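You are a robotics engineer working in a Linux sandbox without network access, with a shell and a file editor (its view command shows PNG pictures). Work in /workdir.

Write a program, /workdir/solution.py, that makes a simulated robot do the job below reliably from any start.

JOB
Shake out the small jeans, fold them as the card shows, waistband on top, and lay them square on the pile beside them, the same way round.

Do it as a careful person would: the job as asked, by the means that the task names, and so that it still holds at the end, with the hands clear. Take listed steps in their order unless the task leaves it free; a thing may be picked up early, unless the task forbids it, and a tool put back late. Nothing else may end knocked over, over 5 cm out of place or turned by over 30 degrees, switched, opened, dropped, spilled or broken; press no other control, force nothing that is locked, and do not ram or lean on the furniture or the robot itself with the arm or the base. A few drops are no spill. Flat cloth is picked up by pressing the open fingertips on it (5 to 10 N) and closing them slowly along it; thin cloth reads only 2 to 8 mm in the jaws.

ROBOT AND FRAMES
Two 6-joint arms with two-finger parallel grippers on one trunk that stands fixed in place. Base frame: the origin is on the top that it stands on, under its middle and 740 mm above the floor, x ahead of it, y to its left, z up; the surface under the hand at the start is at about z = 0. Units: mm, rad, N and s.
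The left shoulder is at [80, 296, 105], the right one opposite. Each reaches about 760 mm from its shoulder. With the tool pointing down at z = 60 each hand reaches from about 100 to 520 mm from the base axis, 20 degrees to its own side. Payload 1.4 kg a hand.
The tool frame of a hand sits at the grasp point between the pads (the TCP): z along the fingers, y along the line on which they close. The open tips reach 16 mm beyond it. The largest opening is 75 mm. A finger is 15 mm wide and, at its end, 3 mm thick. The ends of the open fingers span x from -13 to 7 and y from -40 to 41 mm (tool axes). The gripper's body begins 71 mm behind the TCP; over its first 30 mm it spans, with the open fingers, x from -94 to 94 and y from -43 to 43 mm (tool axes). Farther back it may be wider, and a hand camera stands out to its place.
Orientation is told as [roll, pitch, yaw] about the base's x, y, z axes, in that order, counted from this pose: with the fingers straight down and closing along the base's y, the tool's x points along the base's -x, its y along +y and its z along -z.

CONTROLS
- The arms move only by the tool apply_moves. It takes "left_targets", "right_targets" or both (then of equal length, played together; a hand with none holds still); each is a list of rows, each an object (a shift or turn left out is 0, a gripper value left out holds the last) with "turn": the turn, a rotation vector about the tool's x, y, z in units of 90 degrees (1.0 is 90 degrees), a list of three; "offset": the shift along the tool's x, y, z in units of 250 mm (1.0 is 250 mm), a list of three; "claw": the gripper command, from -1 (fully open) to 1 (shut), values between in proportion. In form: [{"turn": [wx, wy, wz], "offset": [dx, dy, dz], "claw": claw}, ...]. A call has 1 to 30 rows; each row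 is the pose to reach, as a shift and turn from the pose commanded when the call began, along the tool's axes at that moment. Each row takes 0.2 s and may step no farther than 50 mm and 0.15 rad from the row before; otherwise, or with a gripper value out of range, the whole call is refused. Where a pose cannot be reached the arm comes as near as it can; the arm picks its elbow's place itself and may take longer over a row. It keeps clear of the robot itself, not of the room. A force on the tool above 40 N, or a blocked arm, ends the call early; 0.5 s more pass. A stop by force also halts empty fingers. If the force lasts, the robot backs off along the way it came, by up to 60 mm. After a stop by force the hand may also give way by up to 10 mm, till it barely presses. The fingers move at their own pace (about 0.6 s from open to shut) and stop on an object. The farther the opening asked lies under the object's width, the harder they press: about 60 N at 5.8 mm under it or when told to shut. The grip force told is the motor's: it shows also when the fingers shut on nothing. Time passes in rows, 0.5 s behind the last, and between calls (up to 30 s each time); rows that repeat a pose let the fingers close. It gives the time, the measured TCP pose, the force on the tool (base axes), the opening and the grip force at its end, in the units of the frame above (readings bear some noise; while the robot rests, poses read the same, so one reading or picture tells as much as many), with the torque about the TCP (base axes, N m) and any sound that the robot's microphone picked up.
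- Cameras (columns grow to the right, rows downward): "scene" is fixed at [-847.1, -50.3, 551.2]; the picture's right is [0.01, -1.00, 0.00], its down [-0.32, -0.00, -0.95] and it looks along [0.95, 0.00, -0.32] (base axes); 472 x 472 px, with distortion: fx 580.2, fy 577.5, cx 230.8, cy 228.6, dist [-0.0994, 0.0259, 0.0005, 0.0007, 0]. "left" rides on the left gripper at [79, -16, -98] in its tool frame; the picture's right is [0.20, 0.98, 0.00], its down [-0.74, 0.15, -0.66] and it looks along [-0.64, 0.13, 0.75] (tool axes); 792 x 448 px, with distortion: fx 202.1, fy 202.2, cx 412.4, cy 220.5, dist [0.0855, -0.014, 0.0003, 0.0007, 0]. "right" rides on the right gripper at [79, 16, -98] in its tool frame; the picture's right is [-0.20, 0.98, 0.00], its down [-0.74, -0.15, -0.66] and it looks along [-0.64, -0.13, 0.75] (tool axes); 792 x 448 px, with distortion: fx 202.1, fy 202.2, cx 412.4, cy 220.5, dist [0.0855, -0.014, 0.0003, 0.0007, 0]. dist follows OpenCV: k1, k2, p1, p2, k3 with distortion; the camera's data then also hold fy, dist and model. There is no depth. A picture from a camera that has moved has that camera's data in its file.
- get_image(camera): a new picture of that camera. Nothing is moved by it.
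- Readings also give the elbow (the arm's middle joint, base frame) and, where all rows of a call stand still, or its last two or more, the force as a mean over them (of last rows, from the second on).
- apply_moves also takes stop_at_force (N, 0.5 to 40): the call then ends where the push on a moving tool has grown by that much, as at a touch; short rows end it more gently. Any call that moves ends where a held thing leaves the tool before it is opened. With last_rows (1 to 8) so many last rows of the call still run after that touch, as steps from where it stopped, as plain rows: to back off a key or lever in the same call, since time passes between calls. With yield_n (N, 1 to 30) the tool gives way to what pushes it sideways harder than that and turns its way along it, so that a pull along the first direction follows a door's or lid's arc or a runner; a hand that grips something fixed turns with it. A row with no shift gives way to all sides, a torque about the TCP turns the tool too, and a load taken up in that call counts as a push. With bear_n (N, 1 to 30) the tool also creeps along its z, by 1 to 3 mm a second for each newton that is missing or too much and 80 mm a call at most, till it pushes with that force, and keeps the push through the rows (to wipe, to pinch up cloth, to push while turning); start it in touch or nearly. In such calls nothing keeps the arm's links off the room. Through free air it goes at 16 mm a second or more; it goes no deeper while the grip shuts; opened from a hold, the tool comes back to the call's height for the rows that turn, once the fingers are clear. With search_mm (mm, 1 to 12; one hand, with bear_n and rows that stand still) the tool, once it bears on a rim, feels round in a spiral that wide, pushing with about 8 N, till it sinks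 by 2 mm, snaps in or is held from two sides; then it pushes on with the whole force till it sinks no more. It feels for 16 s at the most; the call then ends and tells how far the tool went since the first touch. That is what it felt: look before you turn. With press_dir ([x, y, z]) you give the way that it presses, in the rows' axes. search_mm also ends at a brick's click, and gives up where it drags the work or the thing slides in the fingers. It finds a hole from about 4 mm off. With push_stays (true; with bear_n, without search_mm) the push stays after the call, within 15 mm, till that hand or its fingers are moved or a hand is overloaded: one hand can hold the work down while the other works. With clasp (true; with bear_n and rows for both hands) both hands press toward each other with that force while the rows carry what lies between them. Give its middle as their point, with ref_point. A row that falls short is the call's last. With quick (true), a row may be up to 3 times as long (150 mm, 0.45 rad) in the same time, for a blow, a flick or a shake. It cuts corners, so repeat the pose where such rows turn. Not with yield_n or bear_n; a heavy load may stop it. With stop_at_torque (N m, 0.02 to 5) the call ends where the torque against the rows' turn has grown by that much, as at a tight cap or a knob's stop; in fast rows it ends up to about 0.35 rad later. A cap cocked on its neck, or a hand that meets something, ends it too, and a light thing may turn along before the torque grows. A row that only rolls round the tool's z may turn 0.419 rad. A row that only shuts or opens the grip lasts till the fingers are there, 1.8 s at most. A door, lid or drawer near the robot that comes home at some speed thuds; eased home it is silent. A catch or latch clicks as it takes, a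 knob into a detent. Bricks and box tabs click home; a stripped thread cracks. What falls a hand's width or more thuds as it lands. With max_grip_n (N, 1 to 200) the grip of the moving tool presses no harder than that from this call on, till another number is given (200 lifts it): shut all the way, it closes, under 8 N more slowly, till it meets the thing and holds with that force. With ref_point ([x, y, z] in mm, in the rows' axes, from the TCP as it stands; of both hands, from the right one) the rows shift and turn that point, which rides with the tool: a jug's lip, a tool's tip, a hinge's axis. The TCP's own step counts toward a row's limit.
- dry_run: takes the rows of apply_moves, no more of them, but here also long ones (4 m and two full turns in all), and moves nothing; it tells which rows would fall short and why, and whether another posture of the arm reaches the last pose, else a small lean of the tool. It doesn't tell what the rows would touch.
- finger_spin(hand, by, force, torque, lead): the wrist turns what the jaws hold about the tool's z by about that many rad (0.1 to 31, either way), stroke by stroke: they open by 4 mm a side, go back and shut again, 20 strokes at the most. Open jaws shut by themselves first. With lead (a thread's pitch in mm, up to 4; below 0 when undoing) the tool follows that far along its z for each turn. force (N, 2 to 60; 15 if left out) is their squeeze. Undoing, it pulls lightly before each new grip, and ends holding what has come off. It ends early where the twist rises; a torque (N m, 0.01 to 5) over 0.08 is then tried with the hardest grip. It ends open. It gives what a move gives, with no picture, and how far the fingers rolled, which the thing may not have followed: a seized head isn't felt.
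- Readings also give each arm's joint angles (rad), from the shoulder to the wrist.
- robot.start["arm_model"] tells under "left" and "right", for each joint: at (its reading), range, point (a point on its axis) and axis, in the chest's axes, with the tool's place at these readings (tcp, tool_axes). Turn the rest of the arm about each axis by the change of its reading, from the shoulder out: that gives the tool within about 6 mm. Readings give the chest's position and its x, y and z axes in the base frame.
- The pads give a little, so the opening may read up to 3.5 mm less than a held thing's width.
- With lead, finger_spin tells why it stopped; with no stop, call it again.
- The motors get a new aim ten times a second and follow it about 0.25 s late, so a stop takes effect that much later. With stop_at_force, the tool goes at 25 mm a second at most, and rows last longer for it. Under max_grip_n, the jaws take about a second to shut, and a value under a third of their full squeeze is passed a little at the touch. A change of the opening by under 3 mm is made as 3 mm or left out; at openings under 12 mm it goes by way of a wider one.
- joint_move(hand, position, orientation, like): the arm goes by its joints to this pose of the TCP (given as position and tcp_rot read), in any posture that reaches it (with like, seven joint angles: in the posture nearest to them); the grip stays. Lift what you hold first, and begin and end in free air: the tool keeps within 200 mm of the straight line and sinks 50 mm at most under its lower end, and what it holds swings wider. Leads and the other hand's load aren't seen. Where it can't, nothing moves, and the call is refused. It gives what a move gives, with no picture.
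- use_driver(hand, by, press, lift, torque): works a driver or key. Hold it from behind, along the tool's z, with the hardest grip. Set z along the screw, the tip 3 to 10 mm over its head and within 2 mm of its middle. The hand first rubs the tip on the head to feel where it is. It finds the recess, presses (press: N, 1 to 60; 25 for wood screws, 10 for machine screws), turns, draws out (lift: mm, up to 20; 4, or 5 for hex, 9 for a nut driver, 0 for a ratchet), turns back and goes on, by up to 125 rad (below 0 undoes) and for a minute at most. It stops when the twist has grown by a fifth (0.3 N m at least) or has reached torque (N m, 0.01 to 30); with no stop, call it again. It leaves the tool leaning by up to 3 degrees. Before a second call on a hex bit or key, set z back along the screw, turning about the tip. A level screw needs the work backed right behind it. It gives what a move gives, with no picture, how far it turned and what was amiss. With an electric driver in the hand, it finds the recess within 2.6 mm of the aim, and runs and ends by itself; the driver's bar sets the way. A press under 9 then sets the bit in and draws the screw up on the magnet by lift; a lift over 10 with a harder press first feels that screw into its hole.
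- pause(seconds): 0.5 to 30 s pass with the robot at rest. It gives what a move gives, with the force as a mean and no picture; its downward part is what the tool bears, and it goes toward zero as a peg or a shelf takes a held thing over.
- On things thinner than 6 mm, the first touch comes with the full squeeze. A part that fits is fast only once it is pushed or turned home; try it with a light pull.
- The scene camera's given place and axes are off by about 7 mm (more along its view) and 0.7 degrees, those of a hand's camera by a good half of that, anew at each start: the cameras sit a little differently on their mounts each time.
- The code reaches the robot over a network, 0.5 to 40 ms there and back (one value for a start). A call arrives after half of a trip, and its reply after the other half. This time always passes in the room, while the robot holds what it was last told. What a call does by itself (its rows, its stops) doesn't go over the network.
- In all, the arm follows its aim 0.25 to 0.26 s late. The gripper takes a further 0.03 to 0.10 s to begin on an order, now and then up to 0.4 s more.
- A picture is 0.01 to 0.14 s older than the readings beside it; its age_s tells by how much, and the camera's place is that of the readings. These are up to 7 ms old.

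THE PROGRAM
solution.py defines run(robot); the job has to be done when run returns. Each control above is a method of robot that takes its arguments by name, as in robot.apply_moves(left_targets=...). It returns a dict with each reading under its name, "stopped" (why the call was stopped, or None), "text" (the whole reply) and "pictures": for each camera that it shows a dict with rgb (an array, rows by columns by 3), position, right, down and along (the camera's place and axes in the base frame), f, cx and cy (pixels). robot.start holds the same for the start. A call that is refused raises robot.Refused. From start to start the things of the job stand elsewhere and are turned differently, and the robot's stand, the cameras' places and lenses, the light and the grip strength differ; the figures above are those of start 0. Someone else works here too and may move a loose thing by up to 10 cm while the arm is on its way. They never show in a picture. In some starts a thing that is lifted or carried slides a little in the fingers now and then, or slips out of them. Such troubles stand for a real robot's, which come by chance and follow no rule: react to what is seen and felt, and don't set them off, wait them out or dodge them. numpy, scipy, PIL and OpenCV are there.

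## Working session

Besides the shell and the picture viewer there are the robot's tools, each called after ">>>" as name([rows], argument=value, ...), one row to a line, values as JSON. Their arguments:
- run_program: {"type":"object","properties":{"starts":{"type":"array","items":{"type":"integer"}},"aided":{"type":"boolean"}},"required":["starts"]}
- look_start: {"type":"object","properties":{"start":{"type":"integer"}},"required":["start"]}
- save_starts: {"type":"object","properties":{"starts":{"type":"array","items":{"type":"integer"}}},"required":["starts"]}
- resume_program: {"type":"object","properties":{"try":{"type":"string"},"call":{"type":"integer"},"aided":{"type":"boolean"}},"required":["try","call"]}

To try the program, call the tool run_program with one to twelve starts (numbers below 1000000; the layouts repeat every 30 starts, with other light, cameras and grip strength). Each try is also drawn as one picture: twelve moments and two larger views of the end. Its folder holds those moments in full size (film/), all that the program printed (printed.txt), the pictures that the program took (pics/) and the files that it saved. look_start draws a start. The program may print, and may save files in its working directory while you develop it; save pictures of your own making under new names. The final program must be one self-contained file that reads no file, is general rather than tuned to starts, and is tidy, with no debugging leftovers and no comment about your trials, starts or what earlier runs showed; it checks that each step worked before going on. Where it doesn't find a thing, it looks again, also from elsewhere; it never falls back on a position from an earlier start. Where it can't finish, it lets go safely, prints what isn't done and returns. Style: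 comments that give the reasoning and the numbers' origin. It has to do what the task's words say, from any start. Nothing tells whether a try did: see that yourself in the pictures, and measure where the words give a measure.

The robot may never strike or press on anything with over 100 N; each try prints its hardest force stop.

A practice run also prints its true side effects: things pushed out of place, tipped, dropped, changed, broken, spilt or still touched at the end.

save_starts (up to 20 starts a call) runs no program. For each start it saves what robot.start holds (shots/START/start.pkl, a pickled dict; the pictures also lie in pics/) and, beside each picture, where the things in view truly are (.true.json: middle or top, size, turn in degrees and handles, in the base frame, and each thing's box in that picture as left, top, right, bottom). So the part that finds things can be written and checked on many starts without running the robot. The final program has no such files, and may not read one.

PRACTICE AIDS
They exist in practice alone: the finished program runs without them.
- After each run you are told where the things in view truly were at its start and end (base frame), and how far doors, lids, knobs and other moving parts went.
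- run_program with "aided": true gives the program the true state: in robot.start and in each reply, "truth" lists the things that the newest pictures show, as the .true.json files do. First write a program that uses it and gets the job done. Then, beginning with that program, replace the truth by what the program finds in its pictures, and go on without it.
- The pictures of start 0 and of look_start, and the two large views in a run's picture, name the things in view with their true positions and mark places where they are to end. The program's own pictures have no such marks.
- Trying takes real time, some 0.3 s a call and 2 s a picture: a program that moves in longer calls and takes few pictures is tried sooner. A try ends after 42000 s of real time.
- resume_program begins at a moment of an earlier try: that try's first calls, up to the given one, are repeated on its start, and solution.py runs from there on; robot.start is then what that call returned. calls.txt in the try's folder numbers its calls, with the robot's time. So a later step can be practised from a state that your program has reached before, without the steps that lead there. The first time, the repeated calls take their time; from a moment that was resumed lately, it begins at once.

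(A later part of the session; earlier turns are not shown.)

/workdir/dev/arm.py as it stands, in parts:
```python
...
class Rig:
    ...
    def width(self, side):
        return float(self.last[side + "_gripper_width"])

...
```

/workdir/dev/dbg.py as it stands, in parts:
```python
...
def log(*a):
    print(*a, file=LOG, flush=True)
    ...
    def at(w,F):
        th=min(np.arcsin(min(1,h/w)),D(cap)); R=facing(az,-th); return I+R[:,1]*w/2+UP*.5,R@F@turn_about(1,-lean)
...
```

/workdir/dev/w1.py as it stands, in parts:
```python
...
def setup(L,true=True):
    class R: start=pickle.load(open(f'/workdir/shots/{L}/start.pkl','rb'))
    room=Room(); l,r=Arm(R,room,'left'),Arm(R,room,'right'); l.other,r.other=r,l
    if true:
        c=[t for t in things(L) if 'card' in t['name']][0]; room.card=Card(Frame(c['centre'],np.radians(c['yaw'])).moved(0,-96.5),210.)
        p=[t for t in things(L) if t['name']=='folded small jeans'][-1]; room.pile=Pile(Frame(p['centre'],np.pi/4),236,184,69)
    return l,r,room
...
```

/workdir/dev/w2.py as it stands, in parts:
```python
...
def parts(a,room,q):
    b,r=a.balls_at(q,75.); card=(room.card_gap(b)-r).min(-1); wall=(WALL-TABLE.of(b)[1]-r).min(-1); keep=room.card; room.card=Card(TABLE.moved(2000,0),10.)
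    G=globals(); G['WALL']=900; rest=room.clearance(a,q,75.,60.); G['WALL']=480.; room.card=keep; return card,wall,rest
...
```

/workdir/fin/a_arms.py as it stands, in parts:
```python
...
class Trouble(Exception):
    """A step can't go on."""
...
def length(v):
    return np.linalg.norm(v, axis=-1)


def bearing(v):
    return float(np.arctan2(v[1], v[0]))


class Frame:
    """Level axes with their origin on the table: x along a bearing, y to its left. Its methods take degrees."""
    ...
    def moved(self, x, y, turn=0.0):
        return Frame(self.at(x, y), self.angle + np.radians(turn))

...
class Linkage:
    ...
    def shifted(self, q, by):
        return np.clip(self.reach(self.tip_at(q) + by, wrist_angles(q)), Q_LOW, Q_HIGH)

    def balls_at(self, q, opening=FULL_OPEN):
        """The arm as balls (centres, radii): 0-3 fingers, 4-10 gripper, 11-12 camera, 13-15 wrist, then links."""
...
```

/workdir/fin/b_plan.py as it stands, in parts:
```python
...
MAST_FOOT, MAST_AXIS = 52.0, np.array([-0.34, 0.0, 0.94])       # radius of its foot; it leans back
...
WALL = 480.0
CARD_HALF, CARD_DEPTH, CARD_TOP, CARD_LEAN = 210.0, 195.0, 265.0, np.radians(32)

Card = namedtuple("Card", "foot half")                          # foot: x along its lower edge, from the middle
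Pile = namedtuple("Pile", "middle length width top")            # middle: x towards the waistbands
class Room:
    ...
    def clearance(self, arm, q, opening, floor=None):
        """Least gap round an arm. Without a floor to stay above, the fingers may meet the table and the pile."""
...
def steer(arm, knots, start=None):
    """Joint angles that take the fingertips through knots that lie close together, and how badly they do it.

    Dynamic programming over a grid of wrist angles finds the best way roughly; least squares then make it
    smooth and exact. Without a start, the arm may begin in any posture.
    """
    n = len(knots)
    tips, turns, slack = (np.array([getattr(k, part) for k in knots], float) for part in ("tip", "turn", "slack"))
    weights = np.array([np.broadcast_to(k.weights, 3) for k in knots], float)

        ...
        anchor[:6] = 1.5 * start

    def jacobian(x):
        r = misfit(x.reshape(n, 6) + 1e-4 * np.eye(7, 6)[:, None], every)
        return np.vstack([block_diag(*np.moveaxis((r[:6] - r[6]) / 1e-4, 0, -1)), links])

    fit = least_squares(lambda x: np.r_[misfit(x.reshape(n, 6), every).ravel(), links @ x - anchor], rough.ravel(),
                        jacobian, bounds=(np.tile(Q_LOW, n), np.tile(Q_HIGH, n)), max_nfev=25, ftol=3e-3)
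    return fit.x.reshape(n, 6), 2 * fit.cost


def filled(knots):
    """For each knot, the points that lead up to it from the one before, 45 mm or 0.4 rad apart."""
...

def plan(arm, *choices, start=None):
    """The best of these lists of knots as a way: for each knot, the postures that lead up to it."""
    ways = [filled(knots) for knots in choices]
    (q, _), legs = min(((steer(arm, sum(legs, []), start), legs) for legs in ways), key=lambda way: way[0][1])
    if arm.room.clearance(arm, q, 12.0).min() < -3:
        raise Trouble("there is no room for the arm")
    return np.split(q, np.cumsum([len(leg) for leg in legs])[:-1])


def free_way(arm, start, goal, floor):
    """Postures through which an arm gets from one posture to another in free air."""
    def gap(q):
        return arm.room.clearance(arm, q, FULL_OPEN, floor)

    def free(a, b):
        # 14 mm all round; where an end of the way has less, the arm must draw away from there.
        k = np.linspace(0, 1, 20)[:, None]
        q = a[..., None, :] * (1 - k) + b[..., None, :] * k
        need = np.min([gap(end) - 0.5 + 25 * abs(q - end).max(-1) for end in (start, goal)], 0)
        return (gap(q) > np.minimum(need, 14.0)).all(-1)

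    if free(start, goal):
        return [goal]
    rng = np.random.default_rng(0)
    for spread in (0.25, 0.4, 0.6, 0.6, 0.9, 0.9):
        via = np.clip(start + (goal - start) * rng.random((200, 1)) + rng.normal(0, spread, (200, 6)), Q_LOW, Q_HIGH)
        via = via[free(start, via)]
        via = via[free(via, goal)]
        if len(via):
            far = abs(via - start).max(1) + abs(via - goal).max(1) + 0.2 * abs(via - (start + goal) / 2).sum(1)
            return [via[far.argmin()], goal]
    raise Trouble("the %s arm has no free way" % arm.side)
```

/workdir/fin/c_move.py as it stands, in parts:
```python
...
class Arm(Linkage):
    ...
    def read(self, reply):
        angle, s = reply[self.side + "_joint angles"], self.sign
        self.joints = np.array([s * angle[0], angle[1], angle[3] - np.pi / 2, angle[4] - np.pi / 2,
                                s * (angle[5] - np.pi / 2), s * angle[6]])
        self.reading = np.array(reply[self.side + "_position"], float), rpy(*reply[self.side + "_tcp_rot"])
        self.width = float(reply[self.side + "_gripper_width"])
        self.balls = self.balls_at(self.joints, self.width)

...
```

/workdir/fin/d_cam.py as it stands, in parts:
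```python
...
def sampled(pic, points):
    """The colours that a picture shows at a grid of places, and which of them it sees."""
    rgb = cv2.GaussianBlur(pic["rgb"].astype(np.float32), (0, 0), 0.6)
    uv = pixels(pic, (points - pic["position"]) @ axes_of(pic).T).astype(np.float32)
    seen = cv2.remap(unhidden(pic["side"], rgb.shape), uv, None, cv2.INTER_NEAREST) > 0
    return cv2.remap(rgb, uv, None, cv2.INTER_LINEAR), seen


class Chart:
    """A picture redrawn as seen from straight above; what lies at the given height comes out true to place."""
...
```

```bash
cd /workdir && grep -n -A7 "^def facing\|^def pointing\|^def flip_for\|^def frame\|^def UV\|^def truth3\|^def watch\|^def settle" dev/*.py | grep -v "^dev/base\|^dev/e[0-9]" | cut -c1-220 | head -120; cat dev/w1.py dev/w3.py
```

```text
--
--
dev/dbg.py:121:def settle(rig,side,n=2,tol=2.5,tries=2):
dev/dbg.py-122-    """trim the aim till the joints read what was asked"""
dev/dbg.py-123-    want=rig.aim[side].copy()
dev/dbg.py-124-    for k in range(tries):
dev/dbg.py-125-        if np.linalg.norm(rig.tip(side)-tip_of(side,want))<tol: break
dev/dbg.py-126-        rig.play({side:[rig.aim[side]+0.85*(want-rig.joints(side))]*n})
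dev/dbg.py-127-    return rig.aim[side]-want
dev/dbg.py-128-def run_no():
--
dev/dbg.py:131:def watch(rig,side,target,place):
dev/dbg.py-132-    """a posture whose camera looks at target from about place, target in the free upper part of the picture"""
dev/dbg.py-133-    def cost(q):
dev/dbg.py-134-        p,R=fk(side,q); c,A=camera_pose(side,p,R); d=A@unit(np.array(target,float)-c)
dev/dbg.py-135-        return np.r_[(c-place)/60,(d-unit([0,-.45,1]))*10,A[0][2]*0+A[1][2]*2,max(25-rig.room.clearance(side,q,14.,rig.balls(OTHER[side]),85.,False),0)/3]
dev/dbg.py-136-    rng=np.random.default_rng(0); best=min((least_squares(cost,rng.uniform(Q_LOW,Q_HIGH)*.5+np.array([0,0,0,-.75,0,0]),bounds=(Q_LOW,Q_HIGH),max_nfev=60) for k in range(8)),key=lambda f:f.cost)
dev/dbg.py-137-    log(' watch',best.cost.round(1),best.x.round(2),camera_pose(side,*fk(side,best.x))[0].round()); return best.x
dev/dbg.py-138-def hook(rig,side,edge,out,d,layers,rest,opening=None,force=7.,cap=25.,tag='hook',lean=0.,flip=None,grip=np.eye(3)):
--
dev/late.py:3:def UV(u,v,z): return at_height(u*U+v*V,z)
dev/late.py-4-def H3(az): return at_height(heading(az),0)
dev/late.py:5:def frame(z,x):
dev/late.py-6-    z=unit(z); x=unit(x-(x@z)*z); return np.stack([x,np.cross(z,x),z],1)
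dev/late.py:7:def flip_for(out,l):
dev/late.py-8-    return np.eye(3) if facing(bearing(out))[:2,0]@l>0 else HALF_TURN
dev/late.py-9-def hand_free(rig,side):
dev/late.py-10-    b,r=rig.balls(side); return b[4:],r[4:]
dev/late.py:11:def truth3(rig):
dev/late.py-12-    t=jeans_truth(rig); return [np.array(c,float) for c in t['own_corners'][2:]+[t['neck']]]
dev/late.py-13-def both(rig,right,left,step=45.,opening=10.):
dev/late.py-14-    """knots of both hands, played together"""
dev/late.py-15-    P={s:[np.r_[k[0][0],np.broadcast_to(k[0][2],3),k[0][3]]] for s,k in zip(SIDES,(left,right))}; T={'left':[left[0][1]],'right':[right[0][1]]}; idx=[0]
dev/late.py-16-    for j in range(1,len(right)):
dev/late.py-17-        seg={'left':left[j-1:j+1],'right':right[j-1:j+1]}
dev/late.py-18-        n=max(1,int(round(max(max(np.linalg.norm(b[0]-a[0])/step,np.linalg.norm(rotvec(a[1].T@b[1]))/.4) for a,b in seg.values()))))
for f in ('a_arms','b_plan','c_move','d_cam'): exec(open(f'/workdir/fin/{f}.py').read())
import pickle,json
np.set_printoptions(precision=2,suppress=True,linewidth=170)
def things(L):
    T={}
    for c in('scene','left','right'):
        for t in json.load(open(f'/workdir/shots/{L}/pics/000_{c}.true.json'))['things']: T[t['name'],t['centre'][2]]=t
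    return list(T.values())
def setup(L,true=True):
    class R: start=pickle.load(open(f'/workdir/shots/{L}/start.pkl','rb'))
    room=Room(); l,r=Arm(R,room,'left'),Arm(R,room,'right'); l.other,r.other=r,l
    if true:
        c=[t for t in things(L) if 'card' in t['name']][0]; room.card=Card(Frame(c['centre'],np.radians(c['yaw'])).moved(0,-96.5),210.)
        p=[t for t in things(L) if t['name']=='folded small jeans'][-1]; room.pile=Pile(Frame(p['centre'],np.pi/4),236,184,69)
    return l,r,room
if __name__=='__main__':
    l,r,room=setup(0,False); lens=l.robot.start['pictures']['left']; free=ndimage.distance_transform_edt(unhidden('left',lens['rgb'].shape))
    P=np.vstack([TABLE.area((40,540),(-90,200),0),TABLE.area((100,400),(0,130),0),TABLE.area((600,780),(-110,110),90)]); want=TABLE.at(130,320,440)
    def merit(q):
        place,axes=l.camera_on(*l.pose_at(q)); uv=pixels(lens,(P-place[:,None])@np.swapaxes(axes,1,2)); m=ndimage.map_coordinates(free,[uv[...,1],uv[...,0]],order=0)
        b,rad=l.balls_at(q,14.); u,v=TABLE.of(b[:,:16]); 
        return 3*np.clip(m/30,0,1).mean(1)+np.clip(m.min(1)/30,0,1)-length(place-want)/250-np.maximum(285-(v-rad[:16]).min(1),0)/50-np.maximum(30-room.clearance(l,q,14.,300.),0)/10
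    rng=np.random.default_rng(1); q=rng.uniform(Q_LOW,Q_HIGH,(60000,6))*[.2,.6,.8,.5,1,1]+[-.6,-.2,0,0,0,0]
    for s in (.3,.2,.1,.05,.02):
        best=q[np.argsort(-merit(q))[:60]]; q=np.clip(np.vstack([best,np.repeat(best,100,0)+rng.normal(0,s,(6000,6))]),Q_LOW+.03,Q_HIGH-.03)
    for b in best[:2]:
        c=l.camera_on(*l.pose_at(b))[0]; print(b,merit(b[None]),np.round(TABLE.of(c)),c[2],np.round(TABLE.of(l.tip_at(b))),l.tip_at(b)[2])
    for side,goals in (('left',[[-0.6,-0.4,0,-0.22,0.25,-1.9],[-0.3,-0.6,0,-0.22,0,0],[-0.45,-0.7,0.1,-0.15,0,0],best[0]]),('right',[[-0.35,-0.4,0,-0.22,-0.25,1.9],[-0.1,-0.4,0,-0.22,0,0]])):
      for g in goals:
        out=[]
        for L in range(30):
            l,r,room=setup(L); a=l if side=='left' else r; q=np.linspace(a.joints,g,30); c=room.clearance(a,q,75.,60.); out.append((round(c.min()),round(c[0]),L))
        print(side,g,sorted(out)[:7], 'worse',[o for o in out if o[0]<min(o[1]-2,12)])
exec(open('/workdir/dev/w2.py').read().split("for name,f")[0])
def thin(self,p):
    (x,y),z=self.card.foot.of(p),p[...,2]; s,c=np.sin(CARD_LEAN),np.cos(CARD_LEAN); t=y*s+z*c
    return np.sqrt((z*s-y*c)**2+np.maximum(t-312,0)**2+np.maximum(abs(x)-210,0)**2)
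Room.card_gap=thin
S=[setup(L) for L in (0,1,2,3,4,6,9,15,19,27,28,29)]
def ev(by1,by2,pitch,goal,show=False):
    worst=[]
    for l,r,room in S:
        q0=l.joints; t=l.tip_at(q0); w=wrist_angles(q0)
        g=[q0,np.clip(l.reach(t+TABLE.at(*by1),w+[pitch[0],0,0]),Q_LOW,Q_HIGH),np.clip(l.reach(TABLE.at(*by2),w+[pitch[1],0,0]),Q_LOW,Q_HIGH),np.array(goal)]
        q=np.vstack([np.linspace(a,b,7)[:-1] for a,b in zip(g,g[1:])]+[g[-1]]); c,w,s=parts(l,room,q)
        if show: print(g[1],g[2],c.round().astype(int),w[:7].round().astype(int),w.min().round(),s.min().round())
        worst.append(min((c-min(c[0],20)).min()+.2*min(c[2:].min(),30),(w-min(w[0],10)).min()+.2*min(w[2:].min(),30),s.min()))
    return min(worst)
goal=[-0.6,-0.4,0,-0.22,0.25,-1.9]
for by1,by2,p in [((-40,-10,40),(0,365,340),(-.15,-.9)),((-40,-8,10),(-10,360,330),(0,-.7)),((-20,-10,60),(0,360,330),(-.2,-.7))]: print(by1,by2,p); print(ev(by1,by2,p,goal,True))
```

```bash
cd /workdir && cat dev/lay30.py; python3 dev/lay30.py; cat dev/tools.py | head -40
```

```text
exec(open('/workdir/dev/tools.py').read())
U=heading(np.radians(-45)); V=heading(np.radians(45)); uv=lambda p:np.round([np.array(p[:2])@U,np.array(p[:2])@V]).astype(int).tolist()
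def things(L):
    T={}
    for c in('scene','left','right'):
        for t in json.load(open(f'/workdir/shots/{L}/pics/000_{c}.true.json'))['things']: T[t['name'],t['centre'][2]]=t
    return list(T.values())
if __name__=='__main__':
  for L in range(30):
    T=things(L); s=pickle.load(open(f'/workdir/shots/{L}/start.pkl','rb'))
    c=[t for t in T if 'card' in t['name'] and 'jeans' in t['name']][0]; a=heading(np.radians(c['yaw'])); f=np.array(c['centre'][:2])-96.5*left_of(a)
    p=[t for t in T if t['name']=='folded small jeans']; j=[t for t in T if t['name']=='small jeans'][0]
    print(L,'card',uv(f-210*a),uv(f+210*a),'pile',uv(p[-1]['centre']),[round(x['yaw']) for x in p],'B',uv(j['own_corners'][2]),'neck',uv(j['neck']),'hemA',uv(j['own_corners'][0]),'L',np.round(s['left_position']).astype(int).tolist(),'R',np.round(s['right_position']).astype(int).tolist(),[t['name'] for t in T if 'jeans' not in t['name']])
0 card [184, 243] [602, 199] pile [640, 11] [-45, -44, -46] B [296, 124] neck [216, 178] hemA [444, -103] L [297, 243, 133] R [396, -296, 122] []
1 card [120, 242] [540, 234] pile [690, 10] [-45, -44, -46] B [312, 73] neck [258, 152] hemA [364, -194] L [298, 244, 150] R [397, -297, 122] []
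2 card [96, 257] [516, 250] pile [690, 10] [-45, -44, -46] B [288, 94] neck [232, 173] hemA [345, -171] L [299, 244, 179] R [393, -296, 123] []
3 card [52, 184] [471, 199] pile [690, 10] [-45, -44, -46] B [342, 114] neck [260, 164] hemA [496, -109] L [297, 243, 137] R [396, -296, 122] []
4 card [128, 227] [547, 256] pile [690, 10] [-45, -44, -46] B [295, 77] neck [230, 148] hemA [387, -178] L [294, 244, 146] R [396, -296, 122] []
5 card [133, 263] [552, 234] pile [690, 10] [-45, -44, -46] B [301, 124] neck [220, 176] hemA [455, -100] L [297, 244, 136] R [398, -296, 121] []
6 card [97, 240] [516, 211] pile [690, 10] [-45, -44, -46] B [331, 96] neck [249, 146] hemA [491, -123] L [298, 242, 122] R [396, -296, 121] []
7 card [267, 208] [687, 200] pile [690, 10] [-45, -44, -46] B [301, 105] neck [242, 180] hemA [372, -158] L [298, 243, 122] R [397, -296, 122] []
8 card [265, 258] [685, 265] pile [740, 11] [-45, -44, -46] B [321, 105] neck [245, 163] hemA [456, -131] L [297, 243, 126] R [397, -297, 122] []
9 card [58, 258] [478, 266] pile [690, 10] [-45, -44, -46] B [371, 77] neck [322, 159] hemA [409, -192] L [300, 245, 293] R [395, -296, 121] []
10 card [102, 263] [522, 277] pile [690, 10] [-45, -44, -46] B [323, 78] neck [243, 129] hemA [478, -144] L [299, 244, 178] R [397, -296, 121] []
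11 card [270, 211] [689, 189] pile [690, 10] [-45, -44, -46] B [295, 111] neck [233, 183] hemA [376, -148] L [295, 244, 147] R [394, -297, 122] []
12 card [231, 280] [651, 280] pile [740, 11] [-45, -44, -46] B [325, 101] neck [250, 161] hemA [455, -137] L [297, 243, 136] R [396, -297, 122] []
13 card [155, 218] [572, 269] pile [690, 10] [-45, -44, -46] B [385, 66] neck [344, 153] hemA [394, -204] L [297, 244, 140] R [393, -297, 125] []
14 card [137, 227] [557, 234] pile [690, 10] [-45, -44, -46] B [322, 83] neck [274, 165] hemA [353, -187] L [297, 244, 128] R [396, -296, 121] []
15 card [65, 254] [479, 181] pile [690, 10] [-45, -44, -46] B [287, 130] neck [218, 195] hemA [395, -120] L [299, 243, 292] R [397, -296, 121] []
16 card [207, 274] [625, 238] pile [690, 10] [-45, -44, -46] B [343, 107] neck [284, 182] hemA [416, -155] L [298, 243, 120] R [396, -297, 122] []
17 card [178, 259] [595, 207] pile [690, 10] [-45, -44, -46] B [286, 129] neck [219, 197] hemA [383, -125] L [297, 244, 124] R [396, -297, 122] []
18 card [168, 278] [588, 278] pile [690, 10] [-45, -44, -46] B [340, 74] neck [261, 128] hemA [486, -155] L [298, 243, 119] R [398, -296, 122] []
19 card [54, 194] [471, 238] pile [690, 10] [-45, -44, -46] B [315, 112] neck [245, 177] hemA [423, -137] L [297, 243, 128] R [396, -296, 121] []
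20 card [239, 209] [659, 223] pile [740, 11] [-45, -44, -46] B [450, 83] neck [383, 151] hemA [552, -168] L [298, 243, 122] R [397, -296, 121] []
21 card [216, 192] [636, 192] pile [690, 10] [-45, -44, -46] B [272, 127] neck [204, 192] hemA [379, -123] L [298, 243, 125] R [396, -297, 122] []
22 card [224, 230] [643, 201] pile [690, 10] [-45, -44, -46] B [321, 120] neck [246, 180] hemA [450, -119] L [297, 244, 132] R [396, -297, 122] []
23 card [289, 173] [698, 268] pile [690, 10] [-45, -44, -46] B [320, 98] neck [255, 167] hemA [416, -156] L [297, 243, 128] R [396, -297, 122] []
24 card [235, 219] [653, 183] pile [690, 10] [-45, -44, -46] B [342, 89] neck [259, 136] hemA [507, -127] L [297, 244, 128] R [396, -296, 121] []
25 card [197, 271] [616, 234] pile [690, 10] [-45, -44, -46] B [356, 127] neck [273, 175] hemA [515, -93] L [298, 243, 120] R [396, -296, 122] []
26 card [230, 227] [649, 256] pile [690, 10] [-45, -44, -46] B [353, 37] neck [290, 110] hemA [435, -221] L [297, 244, 130] R [398, -296, 122] []
27 card [74, 267] [484, 179] pile [690, 10] [-45, -44, -46] B [300, 92] neck [230, 158] hemA [409, -156] L [300, 244, 180] R [396, -296, 122] []
28 card [64, 199] [478, 264] pile [690, 10] [-45, -44, -46] B [332, 122] neck [265, 189] hemA [433, -131] L [297, 244, 142] R [398, -296, 122] []
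29 card [51, 190] [469, 234] pile [690, 10] [-45, -44, -46] B [364, 70] neck [310, 148] hemA [419, -196] L [298, 243, 131] R [396, -297, 122] []
import sys,json,pickle,glob,os
exec(open('/workdir/dev/base.py').read()); exec(open('/workdir/dev/vis.py').read())
np.set_printoptions(precision=2,suppress=True,linewidth=170)
def load(f):
    d=json.load(open(f[:-4]+'.json')); d={k:(np.array(v) if isinstance(v,list) else v) for k,v in d.items()}
    d['rgb']=cv2.imread(f)[:,:,::-1].copy()
    c=os.path.dirname(f)+'/../cams.pkl'
    d['camera']=f[:-4].split('_')[-1]
    if os.path.exists(c) and not f.endswith('scene.png'):
        for k,v in pickle.load(open(c,'rb')):
            if np.abs(k-d['position']).max()<0.11: d.update(v)
    return d
def plan(pic,z=0,x=(-250,750),y=(-750,450),s=1.0,grid=100):
    X,Y=np.meshgrid(np.arange(x[1],x[0],-1/s),np.arange(y[1],y[0],-1/s),indexing='ij')
    uv=project(pic,np.stack([X,Y,np.full_like(X,z)],-1)).astype(np.float32)
    im=cv2.remap(pic['rgb'][:,:,::-1],uv[...,0],uv[...,1],cv2.INTER_CUBIC)
    if grid:
        o=im.copy()
        for gx in range(-1000,1000,grid):
            r=int((x[1]-gx)*s); cv2.line(o,(0,r),(9999,r),(0,255,255),1); cv2.putText(im,str(gx),(2,r-2),0,.4,(0,0,255)); cv2.putText(o,str(gx),(2,r-2),0,.4,(0,0,255))
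            c=int((y[1]-gx)*s); cv2.line(o,(c,0),(c,9999),(0,255,255),1); cv2.putText(im,str(gx),(c+2,12),0,.4,(0,0,255)); cv2.putText(o,str(gx),(c+2,12),0,.4,(0,0,255))
        im=cv2.addWeighted(im,.7,o,.3,0)
    return im
def mark(im,p,x=(-250,750),y=(-750,450),s=1.0,col=(0,0,255),txt=None):
    q=(int((y[1]-p[1])*s),int((x[1]-p[0])*s)); cv2.circle(im,q,3,col,-1)
    if txt: cv2.putText(im,txt,q,0,.45,col)
```

```bash
cd /workdir && grep -n -A4 "^def facing\|^def pointing\|^def heading\|^def left_of" dev/base.py dev/kin.py dev/plan.py dev/arm.py | cut -c1-200; cat dev/w2.py; cat dev/sm.py; cat dev/pv.py; cat dev/tagpics.py; ls runs | tail -5; ls runs/025_start3; ls shots | head -40 | tr '\n' ' '
```

```text
dev/base.py:59:def heading(angle):
dev/base.py-60-    return np.array([np.cos(angle), np.sin(angle)])
dev/base.py-61-
dev/base.py-62-
dev/base.py-63-def bearing(v):
--
dev/base.py:67:def left_of(v):
dev/base.py-68-    return np.array([-v[1], v[0]])
dev/base.py-69-
dev/base.py-70-
dev/base.py-71-def wrap(angle):
--
dev/base.py:134:def facing(closing, tilt=0.0):
dev/base.py-135-    """The tool's turn when it closes along this bearing, with the fingers tilted from straight down towards it."""
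dev/base.py-136-    return rpy(tilt, 0.0, np.asarray(closing) - np.pi / 2)
dev/base.py-137-
dev/base.py-138-
--
dev/base.py:165:def pointing(towards, rise=0.0, roll=0.0):
dev/base.py-166-    """The tool's turn when it points level along a bearing, or rises from there; unrolled, its x and camera are below."""
dev/base.py-167-    return rpy(0.0, -np.pi / 2 - rise, towards) @ turn_about(2, roll)
exec(open('/workdir/dev/w1.py').read().split("if __name__")[0])
def parts(a,room,q):
    b,r=a.balls_at(q,75.); card=(room.card_gap(b)-r).min(-1); wall=(WALL-TABLE.of(b)[1]-r).min(-1); keep=room.card; room.card=Card(TABLE.moved(2000,0),10.)
    G=globals(); G['WALL']=900; rest=room.clearance(a,q,75.,60.); G['WALL']=480.; room.card=keep; return card,wall,rest
for name,f in dict(
  a=lambda a:[a.shifted(a.joints,np.array([-50,-15,25.])),np.array([-0.3,-0.75,0,-1.0,0,0]),np.array([-0.5,-0.6,0,-0.22,0.1,-0.9]),np.array([-0.6,-0.4,0,-0.22,0.25,-1.9])],
  b=lambda a:[a.shifted(a.joints,np.array([-45,-10,20.])),np.array([-0.3,-0.75,-.3,-0.8,0,0]),np.array([-0.6,-0.4,0,-0.22,0.25,-1.9])],
  c=lambda a:[np.array([-0.3,-0.6,-.3,-1.0,0,0]),np.array([-0.6,-0.4,0,-0.22,0.25,-1.9])],
  d=lambda a:[a.joints+[-.05,-.3,.15,.15,0,0],np.array([-0.3,-0.7,-.3,-0.8,0,0]),np.array([-0.6,-0.4,0,-0.22,0.25,-1.9])]).items():
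    print(name)
    for L in (0,2,3,6,9,13,19,27):
        l,r,room=setup(L); g=[l.joints]+f(l); q=np.vstack([np.linspace(a,b,5)[:-1] for a,b in zip(g,g[1:])]+[g[-1]]); c,w,s=parts(l,room,q)
        print(L,l.joints if name=='a' else '','card',c.round().astype(int),'wall',w[0].round(),w.min().round(),'rest',s.min().round())
import sys,re,ast,numpy as np
run=sys.argv[1]
for s in sys.argv[2:]:
    out=[s]
    for l in open(f'/workdir/runs/{run}_start{s}/log.txt'):
        if l.startswith('HELD'): out.append(re.sub(r'HELD | err.*\n','',l))
        if l.startswith('LAY'): out.append('LAY'+l.split()[1][:-2])
        if l.startswith('PAR'): out.append(l.strip())
        if l.startswith('S '):
            tag=l.split()[1]; a=re.findall(r'-?\d+',l[l.index('tip'):]); a=np.array(a[:26],int); tip,hA,hB,B,A,n=a[:18].reshape(6,3); c=a[18:26].reshape(4,2)
            f=lambda v:'/'.join(map(str,v))
            if tag.startswith(('hang','mid','end')): out.append(f'{tag[:4]}:{f(n-tip)}')
            if tag.startswith('free'): out.append(f'free n-B {f(n-B)} A-B {f(A-B)} hems {f((hA-hB)[:2])}')
    print(*out)
# pv.py RUN idx frame starts : plan views of right cam picture idx in lane ('L') or pile ('P') frame
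exec(open('/workdir/dev/tools.py').read())
from tagpics import tagged
run,specs,fr=sys.argv[1],sys.argv[2].split(','),sys.argv[3]; ims=[]; S=float(os.environ.get('S',1.2)); cam=os.environ.get('C','right')
for s,spec in [(s,p) for s in sys.argv[4:] for p in specs]:
    tag,nth,cam=(spec.split(':')+['right'])[:3]; f=tagged(run,s,tag,cam,int(nth))
    if f is None: ims.append(None); continue
    p=load(f)
    if fr=='P':
        L=int(s)%30; m=np.array([459,-445.] if L==0 else [529,-516.] if L in(8,12,20) else [494,-481.]); X=heading(np.radians(-45)); hw,hh=170,180; z=float(os.environ.get('Z',100))
    else:
        X=heading(np.radians(-54)); x0,x1,hh=map(int,os.environ.get('B','-26,534,150').split(',')); xm=(x0+x1)/2; hw=(x1-x0)/2; m=np.array([254+103,103-254])/2**.5+(xm-254)*X; z=float(os.environ.get('Z',15))
    Y=left_of(X); a,b=np.meshgrid(np.arange(-hw,hw,1/S),np.arange(hh,-hh,-1/S)); P=np.concatenate([m+a[...,None]*X+b[...,None]*Y,np.full(a.shape+(1,),z)],-1)
    uv=project(p,P).astype(np.float32); im=cv2.remap(p['rgb'][:,:,::-1],uv[...,0],uv[...,1],cv2.INTER_CUBIC); im=cv2.convertScaleAbs(im,alpha=float(os.environ.get('G',1.3)))
    px=lambda a,b:(int((a+hw)*S),int((hh-b)*S))
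    if fr=='P': cv2.rectangle(im,px(-93,120),px(93,-120),(0,255,255),1)
    else:
        for x in range(0,520,100): cv2.putText(im,str(x),px(x-xm,-hh+5),0,.4,(0,0,255)); cv2.drawMarker(im,px(x-xm,0),(0,255,255),0,6)
    cv2.putText(im,s+' '+spec,(3,14),0,.5,(0,0,255),1); ims.append(im)
k=int(os.environ.get('K',3)); z=[i for i in ims if i is not None][0]*0; ims=[z if i is None else i for i in ims]
while len(ims)%k: ims.append(ims[0]*0)
cv2.imwrite('/workdir/tmp/'+os.environ.get('O','a')+'.png',np.vstack([np.hstack(ims[i:i+k]) for i in range(0,len(ims),k)]))
# tagpics.py RUN tag cam nth start... -> prints the picture files taken just before the nth log line starting with tag
import sys,glob
def tagged(run,s,tag,cam,nth):
    d=f'/workdir/runs/{run}_start{s}'; fs=sorted(glob.glob(f'{d}/pics/*_{cam}.png'))[1:]; k=-1; out=[]
    for l in open(d+'/log.txt'):
        if f' pic {cam}' in l: k+=1
        if l.startswith(tag): out.append(fs[k])
    return out[nth] if -len(out)<=nth<len(out) else None
if __name__=='__main__':
    for s in sys.argv[5:]: print(tagged(sys.argv[1],s,sys.argv[2],sys.argv[3],int(sys.argv[4])))
025_start83
026_start38
026_start68
026_start8
026_start98
cal.pkl
calls.txt
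cams.pkl
film
film.png
log.txt
pics
printed.txt
solution.py
0 1 10 11 12 13 14 15 16 17 18 19 2 20 21 22 23 24 25 26 27 28 29 3 4 5 6 7 8 9 
```

View /workdir/start0/pics/000_scene.png

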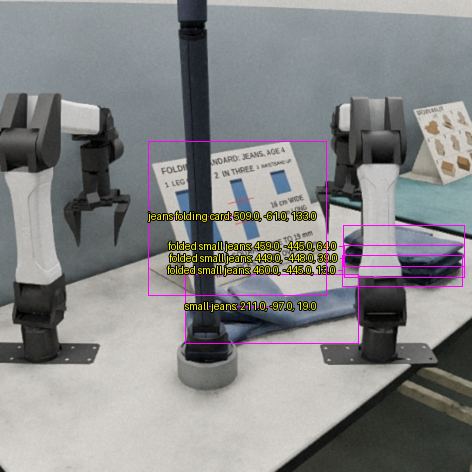

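```bash
cd /workdir && cat > fin/e_find.py <<'EOF'
# ------------------------------------------------------------------ finding things
def agreement(pics, points, contrast):
    """How well pictures from different places agree on the marks at a grid of points; only a true surface scores."""
    marks = []
    for pic in pics:
        rgb, seen = sampled(pic, points)
        light = np.log(rgb[..., 0] + 10)
        spots = cv2.GaussianBlur(light, (0, 0), 0.8) - cv2.GaussianBlur(light, (0, 0), 2.0)
        marks.append(np.tanh(spots / contrast) * ndimage.binary_erosion(seen, iterations=4, border_value=1))
    return np.sum(marks, 0) ** 2 - np.square(marks).sum(0)


def find_card(pics):
    """The card: the leaning plane on which the pictures agree about its print."""
    def columns(foot, cell):
        x, s = np.meshgrid(np.arange(-400, 400, cell), np.arange(0, CARD_TOP / np.cos(CARD_LEAN), cell))
        return x[0], agreement(pics, foot.at(x, s * np.sin(CARD_LEAN), s * np.cos(CARD_LEAN)), 0.15).sum(0)

    foot = TABLE.moved(380, 240)        # the middle of the back of the table
    for cell, step, n in ((8.0, 16.0, 6), (4.0, 5.0, 2)):
        feet = [foot.moved(0, i * step, j * step / 4.4) for i in range(-n, n + 1) for j in range(-n, n + 1)]
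        foot = max(feet, key=lambda f: columns(f, cell)[1].sum())
    x, score = columns(foot, cell)
    first, last = (x[np.argmax(np.cumsum(score) > share * score.sum())] for share in (0.06, 0.94))
    if 280 < last - first < 460:        # the print fills most of its width, but is not quite centred
        return Card(foot.moved((first + last) / 2 + 15, 0), CARD_HALF + 20)


def patches(room, denim):
    """The points of each piece of denim that lies in front of the card, whose print is blue too."""
    denim = denim & (room.card.foot.of(Chart.POINTS)[1] < 20) & (length(Chart.POINTS) > MAST_FOOT)
    labels, n = ndimage.label(ndimage.binary_fill_holes(ndimage.binary_opening(denim, iterations=2)))
    pieces = [Chart.POINTS[labels == k + 1] for k in range(n)]
    return [piece for piece in pieces if area(piece) > 12000]       # a third of a folded pair


def area(points):
    return len(points) * Chart.CELL ** 2


def patch_near(room, chart, place):
    """The piece of denim that lies nearest to a place; no points if there is none."""
    return min(patches(room, chart.denim), key=lambda piece: length(piece - place).min(), default=np.zeros((0, 3)))


def box(points):
    """The smallest rectangle round some points: axes at its middle with x along it, its length and its width."""
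    middle, size, angle = cv2.minAreaRect(points[:, :2].astype(np.float32))
    return Frame(middle, np.radians(angle + 90 * (size[1] > size[0]))), max(size), min(size)


def squareness(points):
    return area(points) / np.prod(box(points)[1:])


def cloth_in(room, pics):
    """The pieces of denim on which most of the pictures agree, the squarest first."""
    charts = [Chart(pic, 15.0) for pic in pics]
    agreed = 2 * np.sum([chart.denim for chart in charts], 0) > np.sum([chart.seen for chart in charts], 0)
    return sorted(patches(room, agreed & (TABLE.of(Chart.POINTS)[0] > 25)), key=squareness, reverse=True)


def find_pile(room, pic, near, top):
    """The pile that stands near a place, if its top lies at this height."""
    chart = Chart(pic, top)
    points = patch_near(room, chart, near)
    if not len(points):
        return None
    middle, long, wide = box(points)
    if abs(long - FOLDED_LENGTH) > 45 or abs(wide - FOLDED_WIDTH) > 50:
        return None
    # The least blue spots are the yellow stitches and the label, and they crowd at the waistband.
    x, y = middle.of(Chart.POINTS)
    inner = (abs(x) < long / 2 - 14) & (abs(y) < wide / 2 - 45)
    stitches = x[inner & (chart.blue < np.percentile(chart.blue[inner], 4))]
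    return Pile(middle.moved(0, 0, 180 * (np.median(stitches) < 0)), long, wide, top)


def pile_top(pics, near):
    """The height at which the pictures agree on the stitches of the top pair."""
    x, y = np.meshgrid(np.arange(-150, 150, 2.5), np.arange(-150, 150, 2.5))
    return max(np.arange(30, 130, 3.0), key=lambda z: agreement(pics, Frame(near, 0).at(x, y, z), 0.05).sum())


def heap_axes(points):
    """Axes at the middle of the heap, with x pointing away from the leg that trails out of it."""
    middle = points.mean(0)
    far = length(points - middle)
    leg = points[(far > far.max() - 110) & (length(points - points[far.argmax()]) < 180)]
    return Frame(middle, bearing(middle - leg.mean(0)))


def outermost(points, direction, depth):
    far = points @ direction
    return points[far > far.max() - depth].mean(0)


def find_corner(points, guess, span, depth, doubt):
    """A corner of cloth within doubt of a guess, as axes: x along its straight edge, y into the cloth.

    The edge is fitted over a span of x; the corner is where a strip of this depth along the edge ends.
    """
    marks = np.arange(*span, 5.0)
    for _ in range(2):
        x, y = guess.of(points)
        rim = np.array([y[(abs(y) < doubt) & (abs(x - m) < 2.5)].min(initial=doubt) for m in marks]) - Chart.CELL / 2
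        a, b = least_squares(lambda k: k[0] + k[1] * marks - rim, [np.median(rim), 0], loss="cauchy", f_scale=2.0).x
        straight = np.mean((abs(a + b * marks - rim) < 4) & (abs(rim) < doubt - 4))
        guess = guess.moved(0, a, np.degrees(np.arctan(b)))
        x, y = guess.of(points)
        strip = x[(y > 4) & (y < depth) & (abs(x) < doubt)]
        if len(strip) < 10:
            return None
        end = np.percentile(strip, 2)
        guess = guess.moved(end, 0)
    if straight > 0.6 and abs(end) < doubt / 2:
        return guess


def opening_angle(points, corner):
    """The angle of a corner in degrees, from how much of a ring round it is cloth."""
    far = length(points - corner)
    return 360 * area(points[(far > 20) & (far < 55)]) / (np.pi * (55 ** 2 - 20 ** 2))


def changed(before, after, place):
    """The share of the table round a place that one chart shows bare and the other well inside the cloth."""
    both = before.seen & after.seen & (length(Chart.POINTS - place) < 150)
    wide, now = (ndimage.binary_dilation(chart.denim | ~chart.seen, iterations=6) for chart in (before, after))
    return (both & ((after.denim & ~wide) | (before.denim & ~now))).sum() / (both.sum() + 1)


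EOF
python3 - <<'EOF'
import re
p='/workdir/fin/b_plan.py'; s=open(p).read()
old=s[s.index('def plan(arm, *choices'):s.index('def free_way')]
new='''def plan(arm, knots, start=None):
    """A way through knots: for each of them a leg, the postures that lead up to it."""
    legs = filled(knots)
    q = steer(arm, sum(legs, []), start)
    if arm.room.clearance(arm, q, 12.0).min() < -3:
        raise Trouble("there is no room for the arm")
    return np.split(q, np.cumsum([len(leg) for leg in legs])[:-1])


'''
s=s.replace(old,new).replace("    return fit.x.reshape(n, 6), 2 * fit.cost","    return fit.x.reshape(n, 6)").replace("that lie close together, and how badly they do it.","that lie close together.")
s=s.replace('''Card = namedtuple("Card"''','''FOLDED_LENGTH, FOLDED_WIDTH = 230.0, 160.0                      # as printed on the card

Card = namedtuple("Card"''').replace("np.radians(32)\n\nFOLDED","np.radians(32)\nFOLDED")
open(p,'w').write(s)
EOF
cat > dev/w4.py <<'EOF'
exec(open('/workdir/dev/w3.py').read().split("S=[setup")[0])
S=[setup(L) for L in range(30)]
for by,up in [((-70,-8,10),[-0.15,-0.4,-0.33,-0.09,0,-0.2]),((-70,-8,10),[-0.0,-0.4,-0.33,-0.09,0,-0.2]),((-80,-10,15),[-0.05,-0.45,-0.2,-0.2,0,-0.2]),((-80,-10,15),[0.05,-0.6,-0.1,-0.2,0,-0.2])]:
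    W=[]
    for L,(l,r,room) in enumerate(S):
        g=[l.joints,l.shifted(l.joints,TABLE.at(*by)),np.array(up),np.array([-0.6,-0.4,0,-0.22,0.25,-1.9])]
        q=np.vstack([np.linspace(a,b,9)[:-1] for a,b in zip(g,g[1:])]+[g[-1]]); c,w,s=parts(l,room,q)
        W.append((L,c[0].round(),c.min().round(),c[8:].min().round(),w[0].round(),w.min().round(),w[8:].min().round(),s.min().round()))
    W=np.array(W).astype(int); print(by,up); print(W[np.argsort(W[:,2])[:6]].tolist(), W[np.argsort(W[:,6])[:2]].tolist(), W[:,7].min())
l,r,room=setup(0,False)
for up in ([-0.05,-0.45,-0.2,-0.2,0,-0.2],[0.12,-0.43,0.01,-0.45,1.0,-1.97],[-1.05,-0.57,-0.01,-0.29,0.05,2.0]):
  l.balls=l.balls_at(np.array(up)); print([room.clearance(r,np.array(q),14.,85.).round() for q in ([-0.67,0.48,-0.82,-0.52,-0.63,1.45],[-0.35,-0.4,0,-0.22,-0.25,1.9],[0.19,-0.37,0.19,-0.15,-0.62,0.25],[0.5,-0.4,0,-0.22,-0.25,1.9])])
EOF
python3 dev/w4.py
```

```text
(-70, -8, 10) [-0.15, -0.4, -0.33, -0.09, 0, -0.2]
[[6, -11, -11, 30, -2, -7, -6, 39], [28, 0, -11, -11, -5, -10, -9, 39], [19, 1, -8, -8, -4, -10, -9, 39], [29, 0, -7, -7, -4, -10, -9, 39], [1, -3, -3, 51, -5, -10, -9, 39], [4, -1, -1, 46, -4, -10, -9, 39]] [[0, 61, 61, 126, -4, -10, -9, 39], [1, -3, -3, 51, -5, -10, -9, 39]] 39
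(-70, -8, 10) [-0.0, -0.4, -0.33, -0.09, 0, -0.2]
[[6, -11, -11, 36, -2, -7, -6, 39], [28, 0, -5, -5, -5, -10, -9, 39], [1, -3, -3, 55, -5, -10, -9, 39], [4, -1, -1, 53, -4, -10, -9, 39], [19, 1, 0, 0, -4, -10, -9, 39], [29, 0, 0, 0, -4, -10, -9, 39]] [[0, 61, 61, 131, -4, -10, -9, 39], [1, -3, -3, 55, -5, -10, -9, 39]] 39
(-80, -10, 15) [-0.05, -0.45, -0.2, -0.2, 0, -0.2]
[[6, -11, -11, 44, -2, -8, -5, 44], [1, -3, -3, 62, -5, -12, -10, 44], [4, -1, -1, 58, -4, -12, -10, 44], [28, 0, 0, 0, -5, -11, -9, 44], [29, 0, 0, 2, -4, -11, -9, 44], [19, 1, 1, 1, -4, -11, -9, 44]] [[1, -3, -3, 62, -5, -12, -10, 44], [4, -1, -1, 58, -4, -12, -10, 44]] 43
(-80, -10, 15) [0.05, -0.6, -0.1, -0.2, 0, -0.2]
[[6, -11, -11, 53, -2, -8, -5, 3], [1, -3, -3, 67, -5, -12, -10, 3], [4, -1, -1, 65, -4, -12, -10, 3], [28, 0, 0, 8, -5, -11, -9, 3], [29, 0, 0, 8, -4, -11, -9, 3], [19, 1, 1, 9, -4, -11, -9, 3]] [[1, -3, -3, 67, -5, -12, -10, 3], [4, -1, -1, 65, -4, -12, -10, 3]] 3
[np.float64(118.0), np.float64(87.0), np.float64(84.0), np.float64(87.0)]
[np.float64(118.0), np.float64(87.0), np.float64(84.0), np.float64(87.0)]
[np.float64(118.0), np.float64(87.0), np.float64(84.0), np.float64(87.0)]
```

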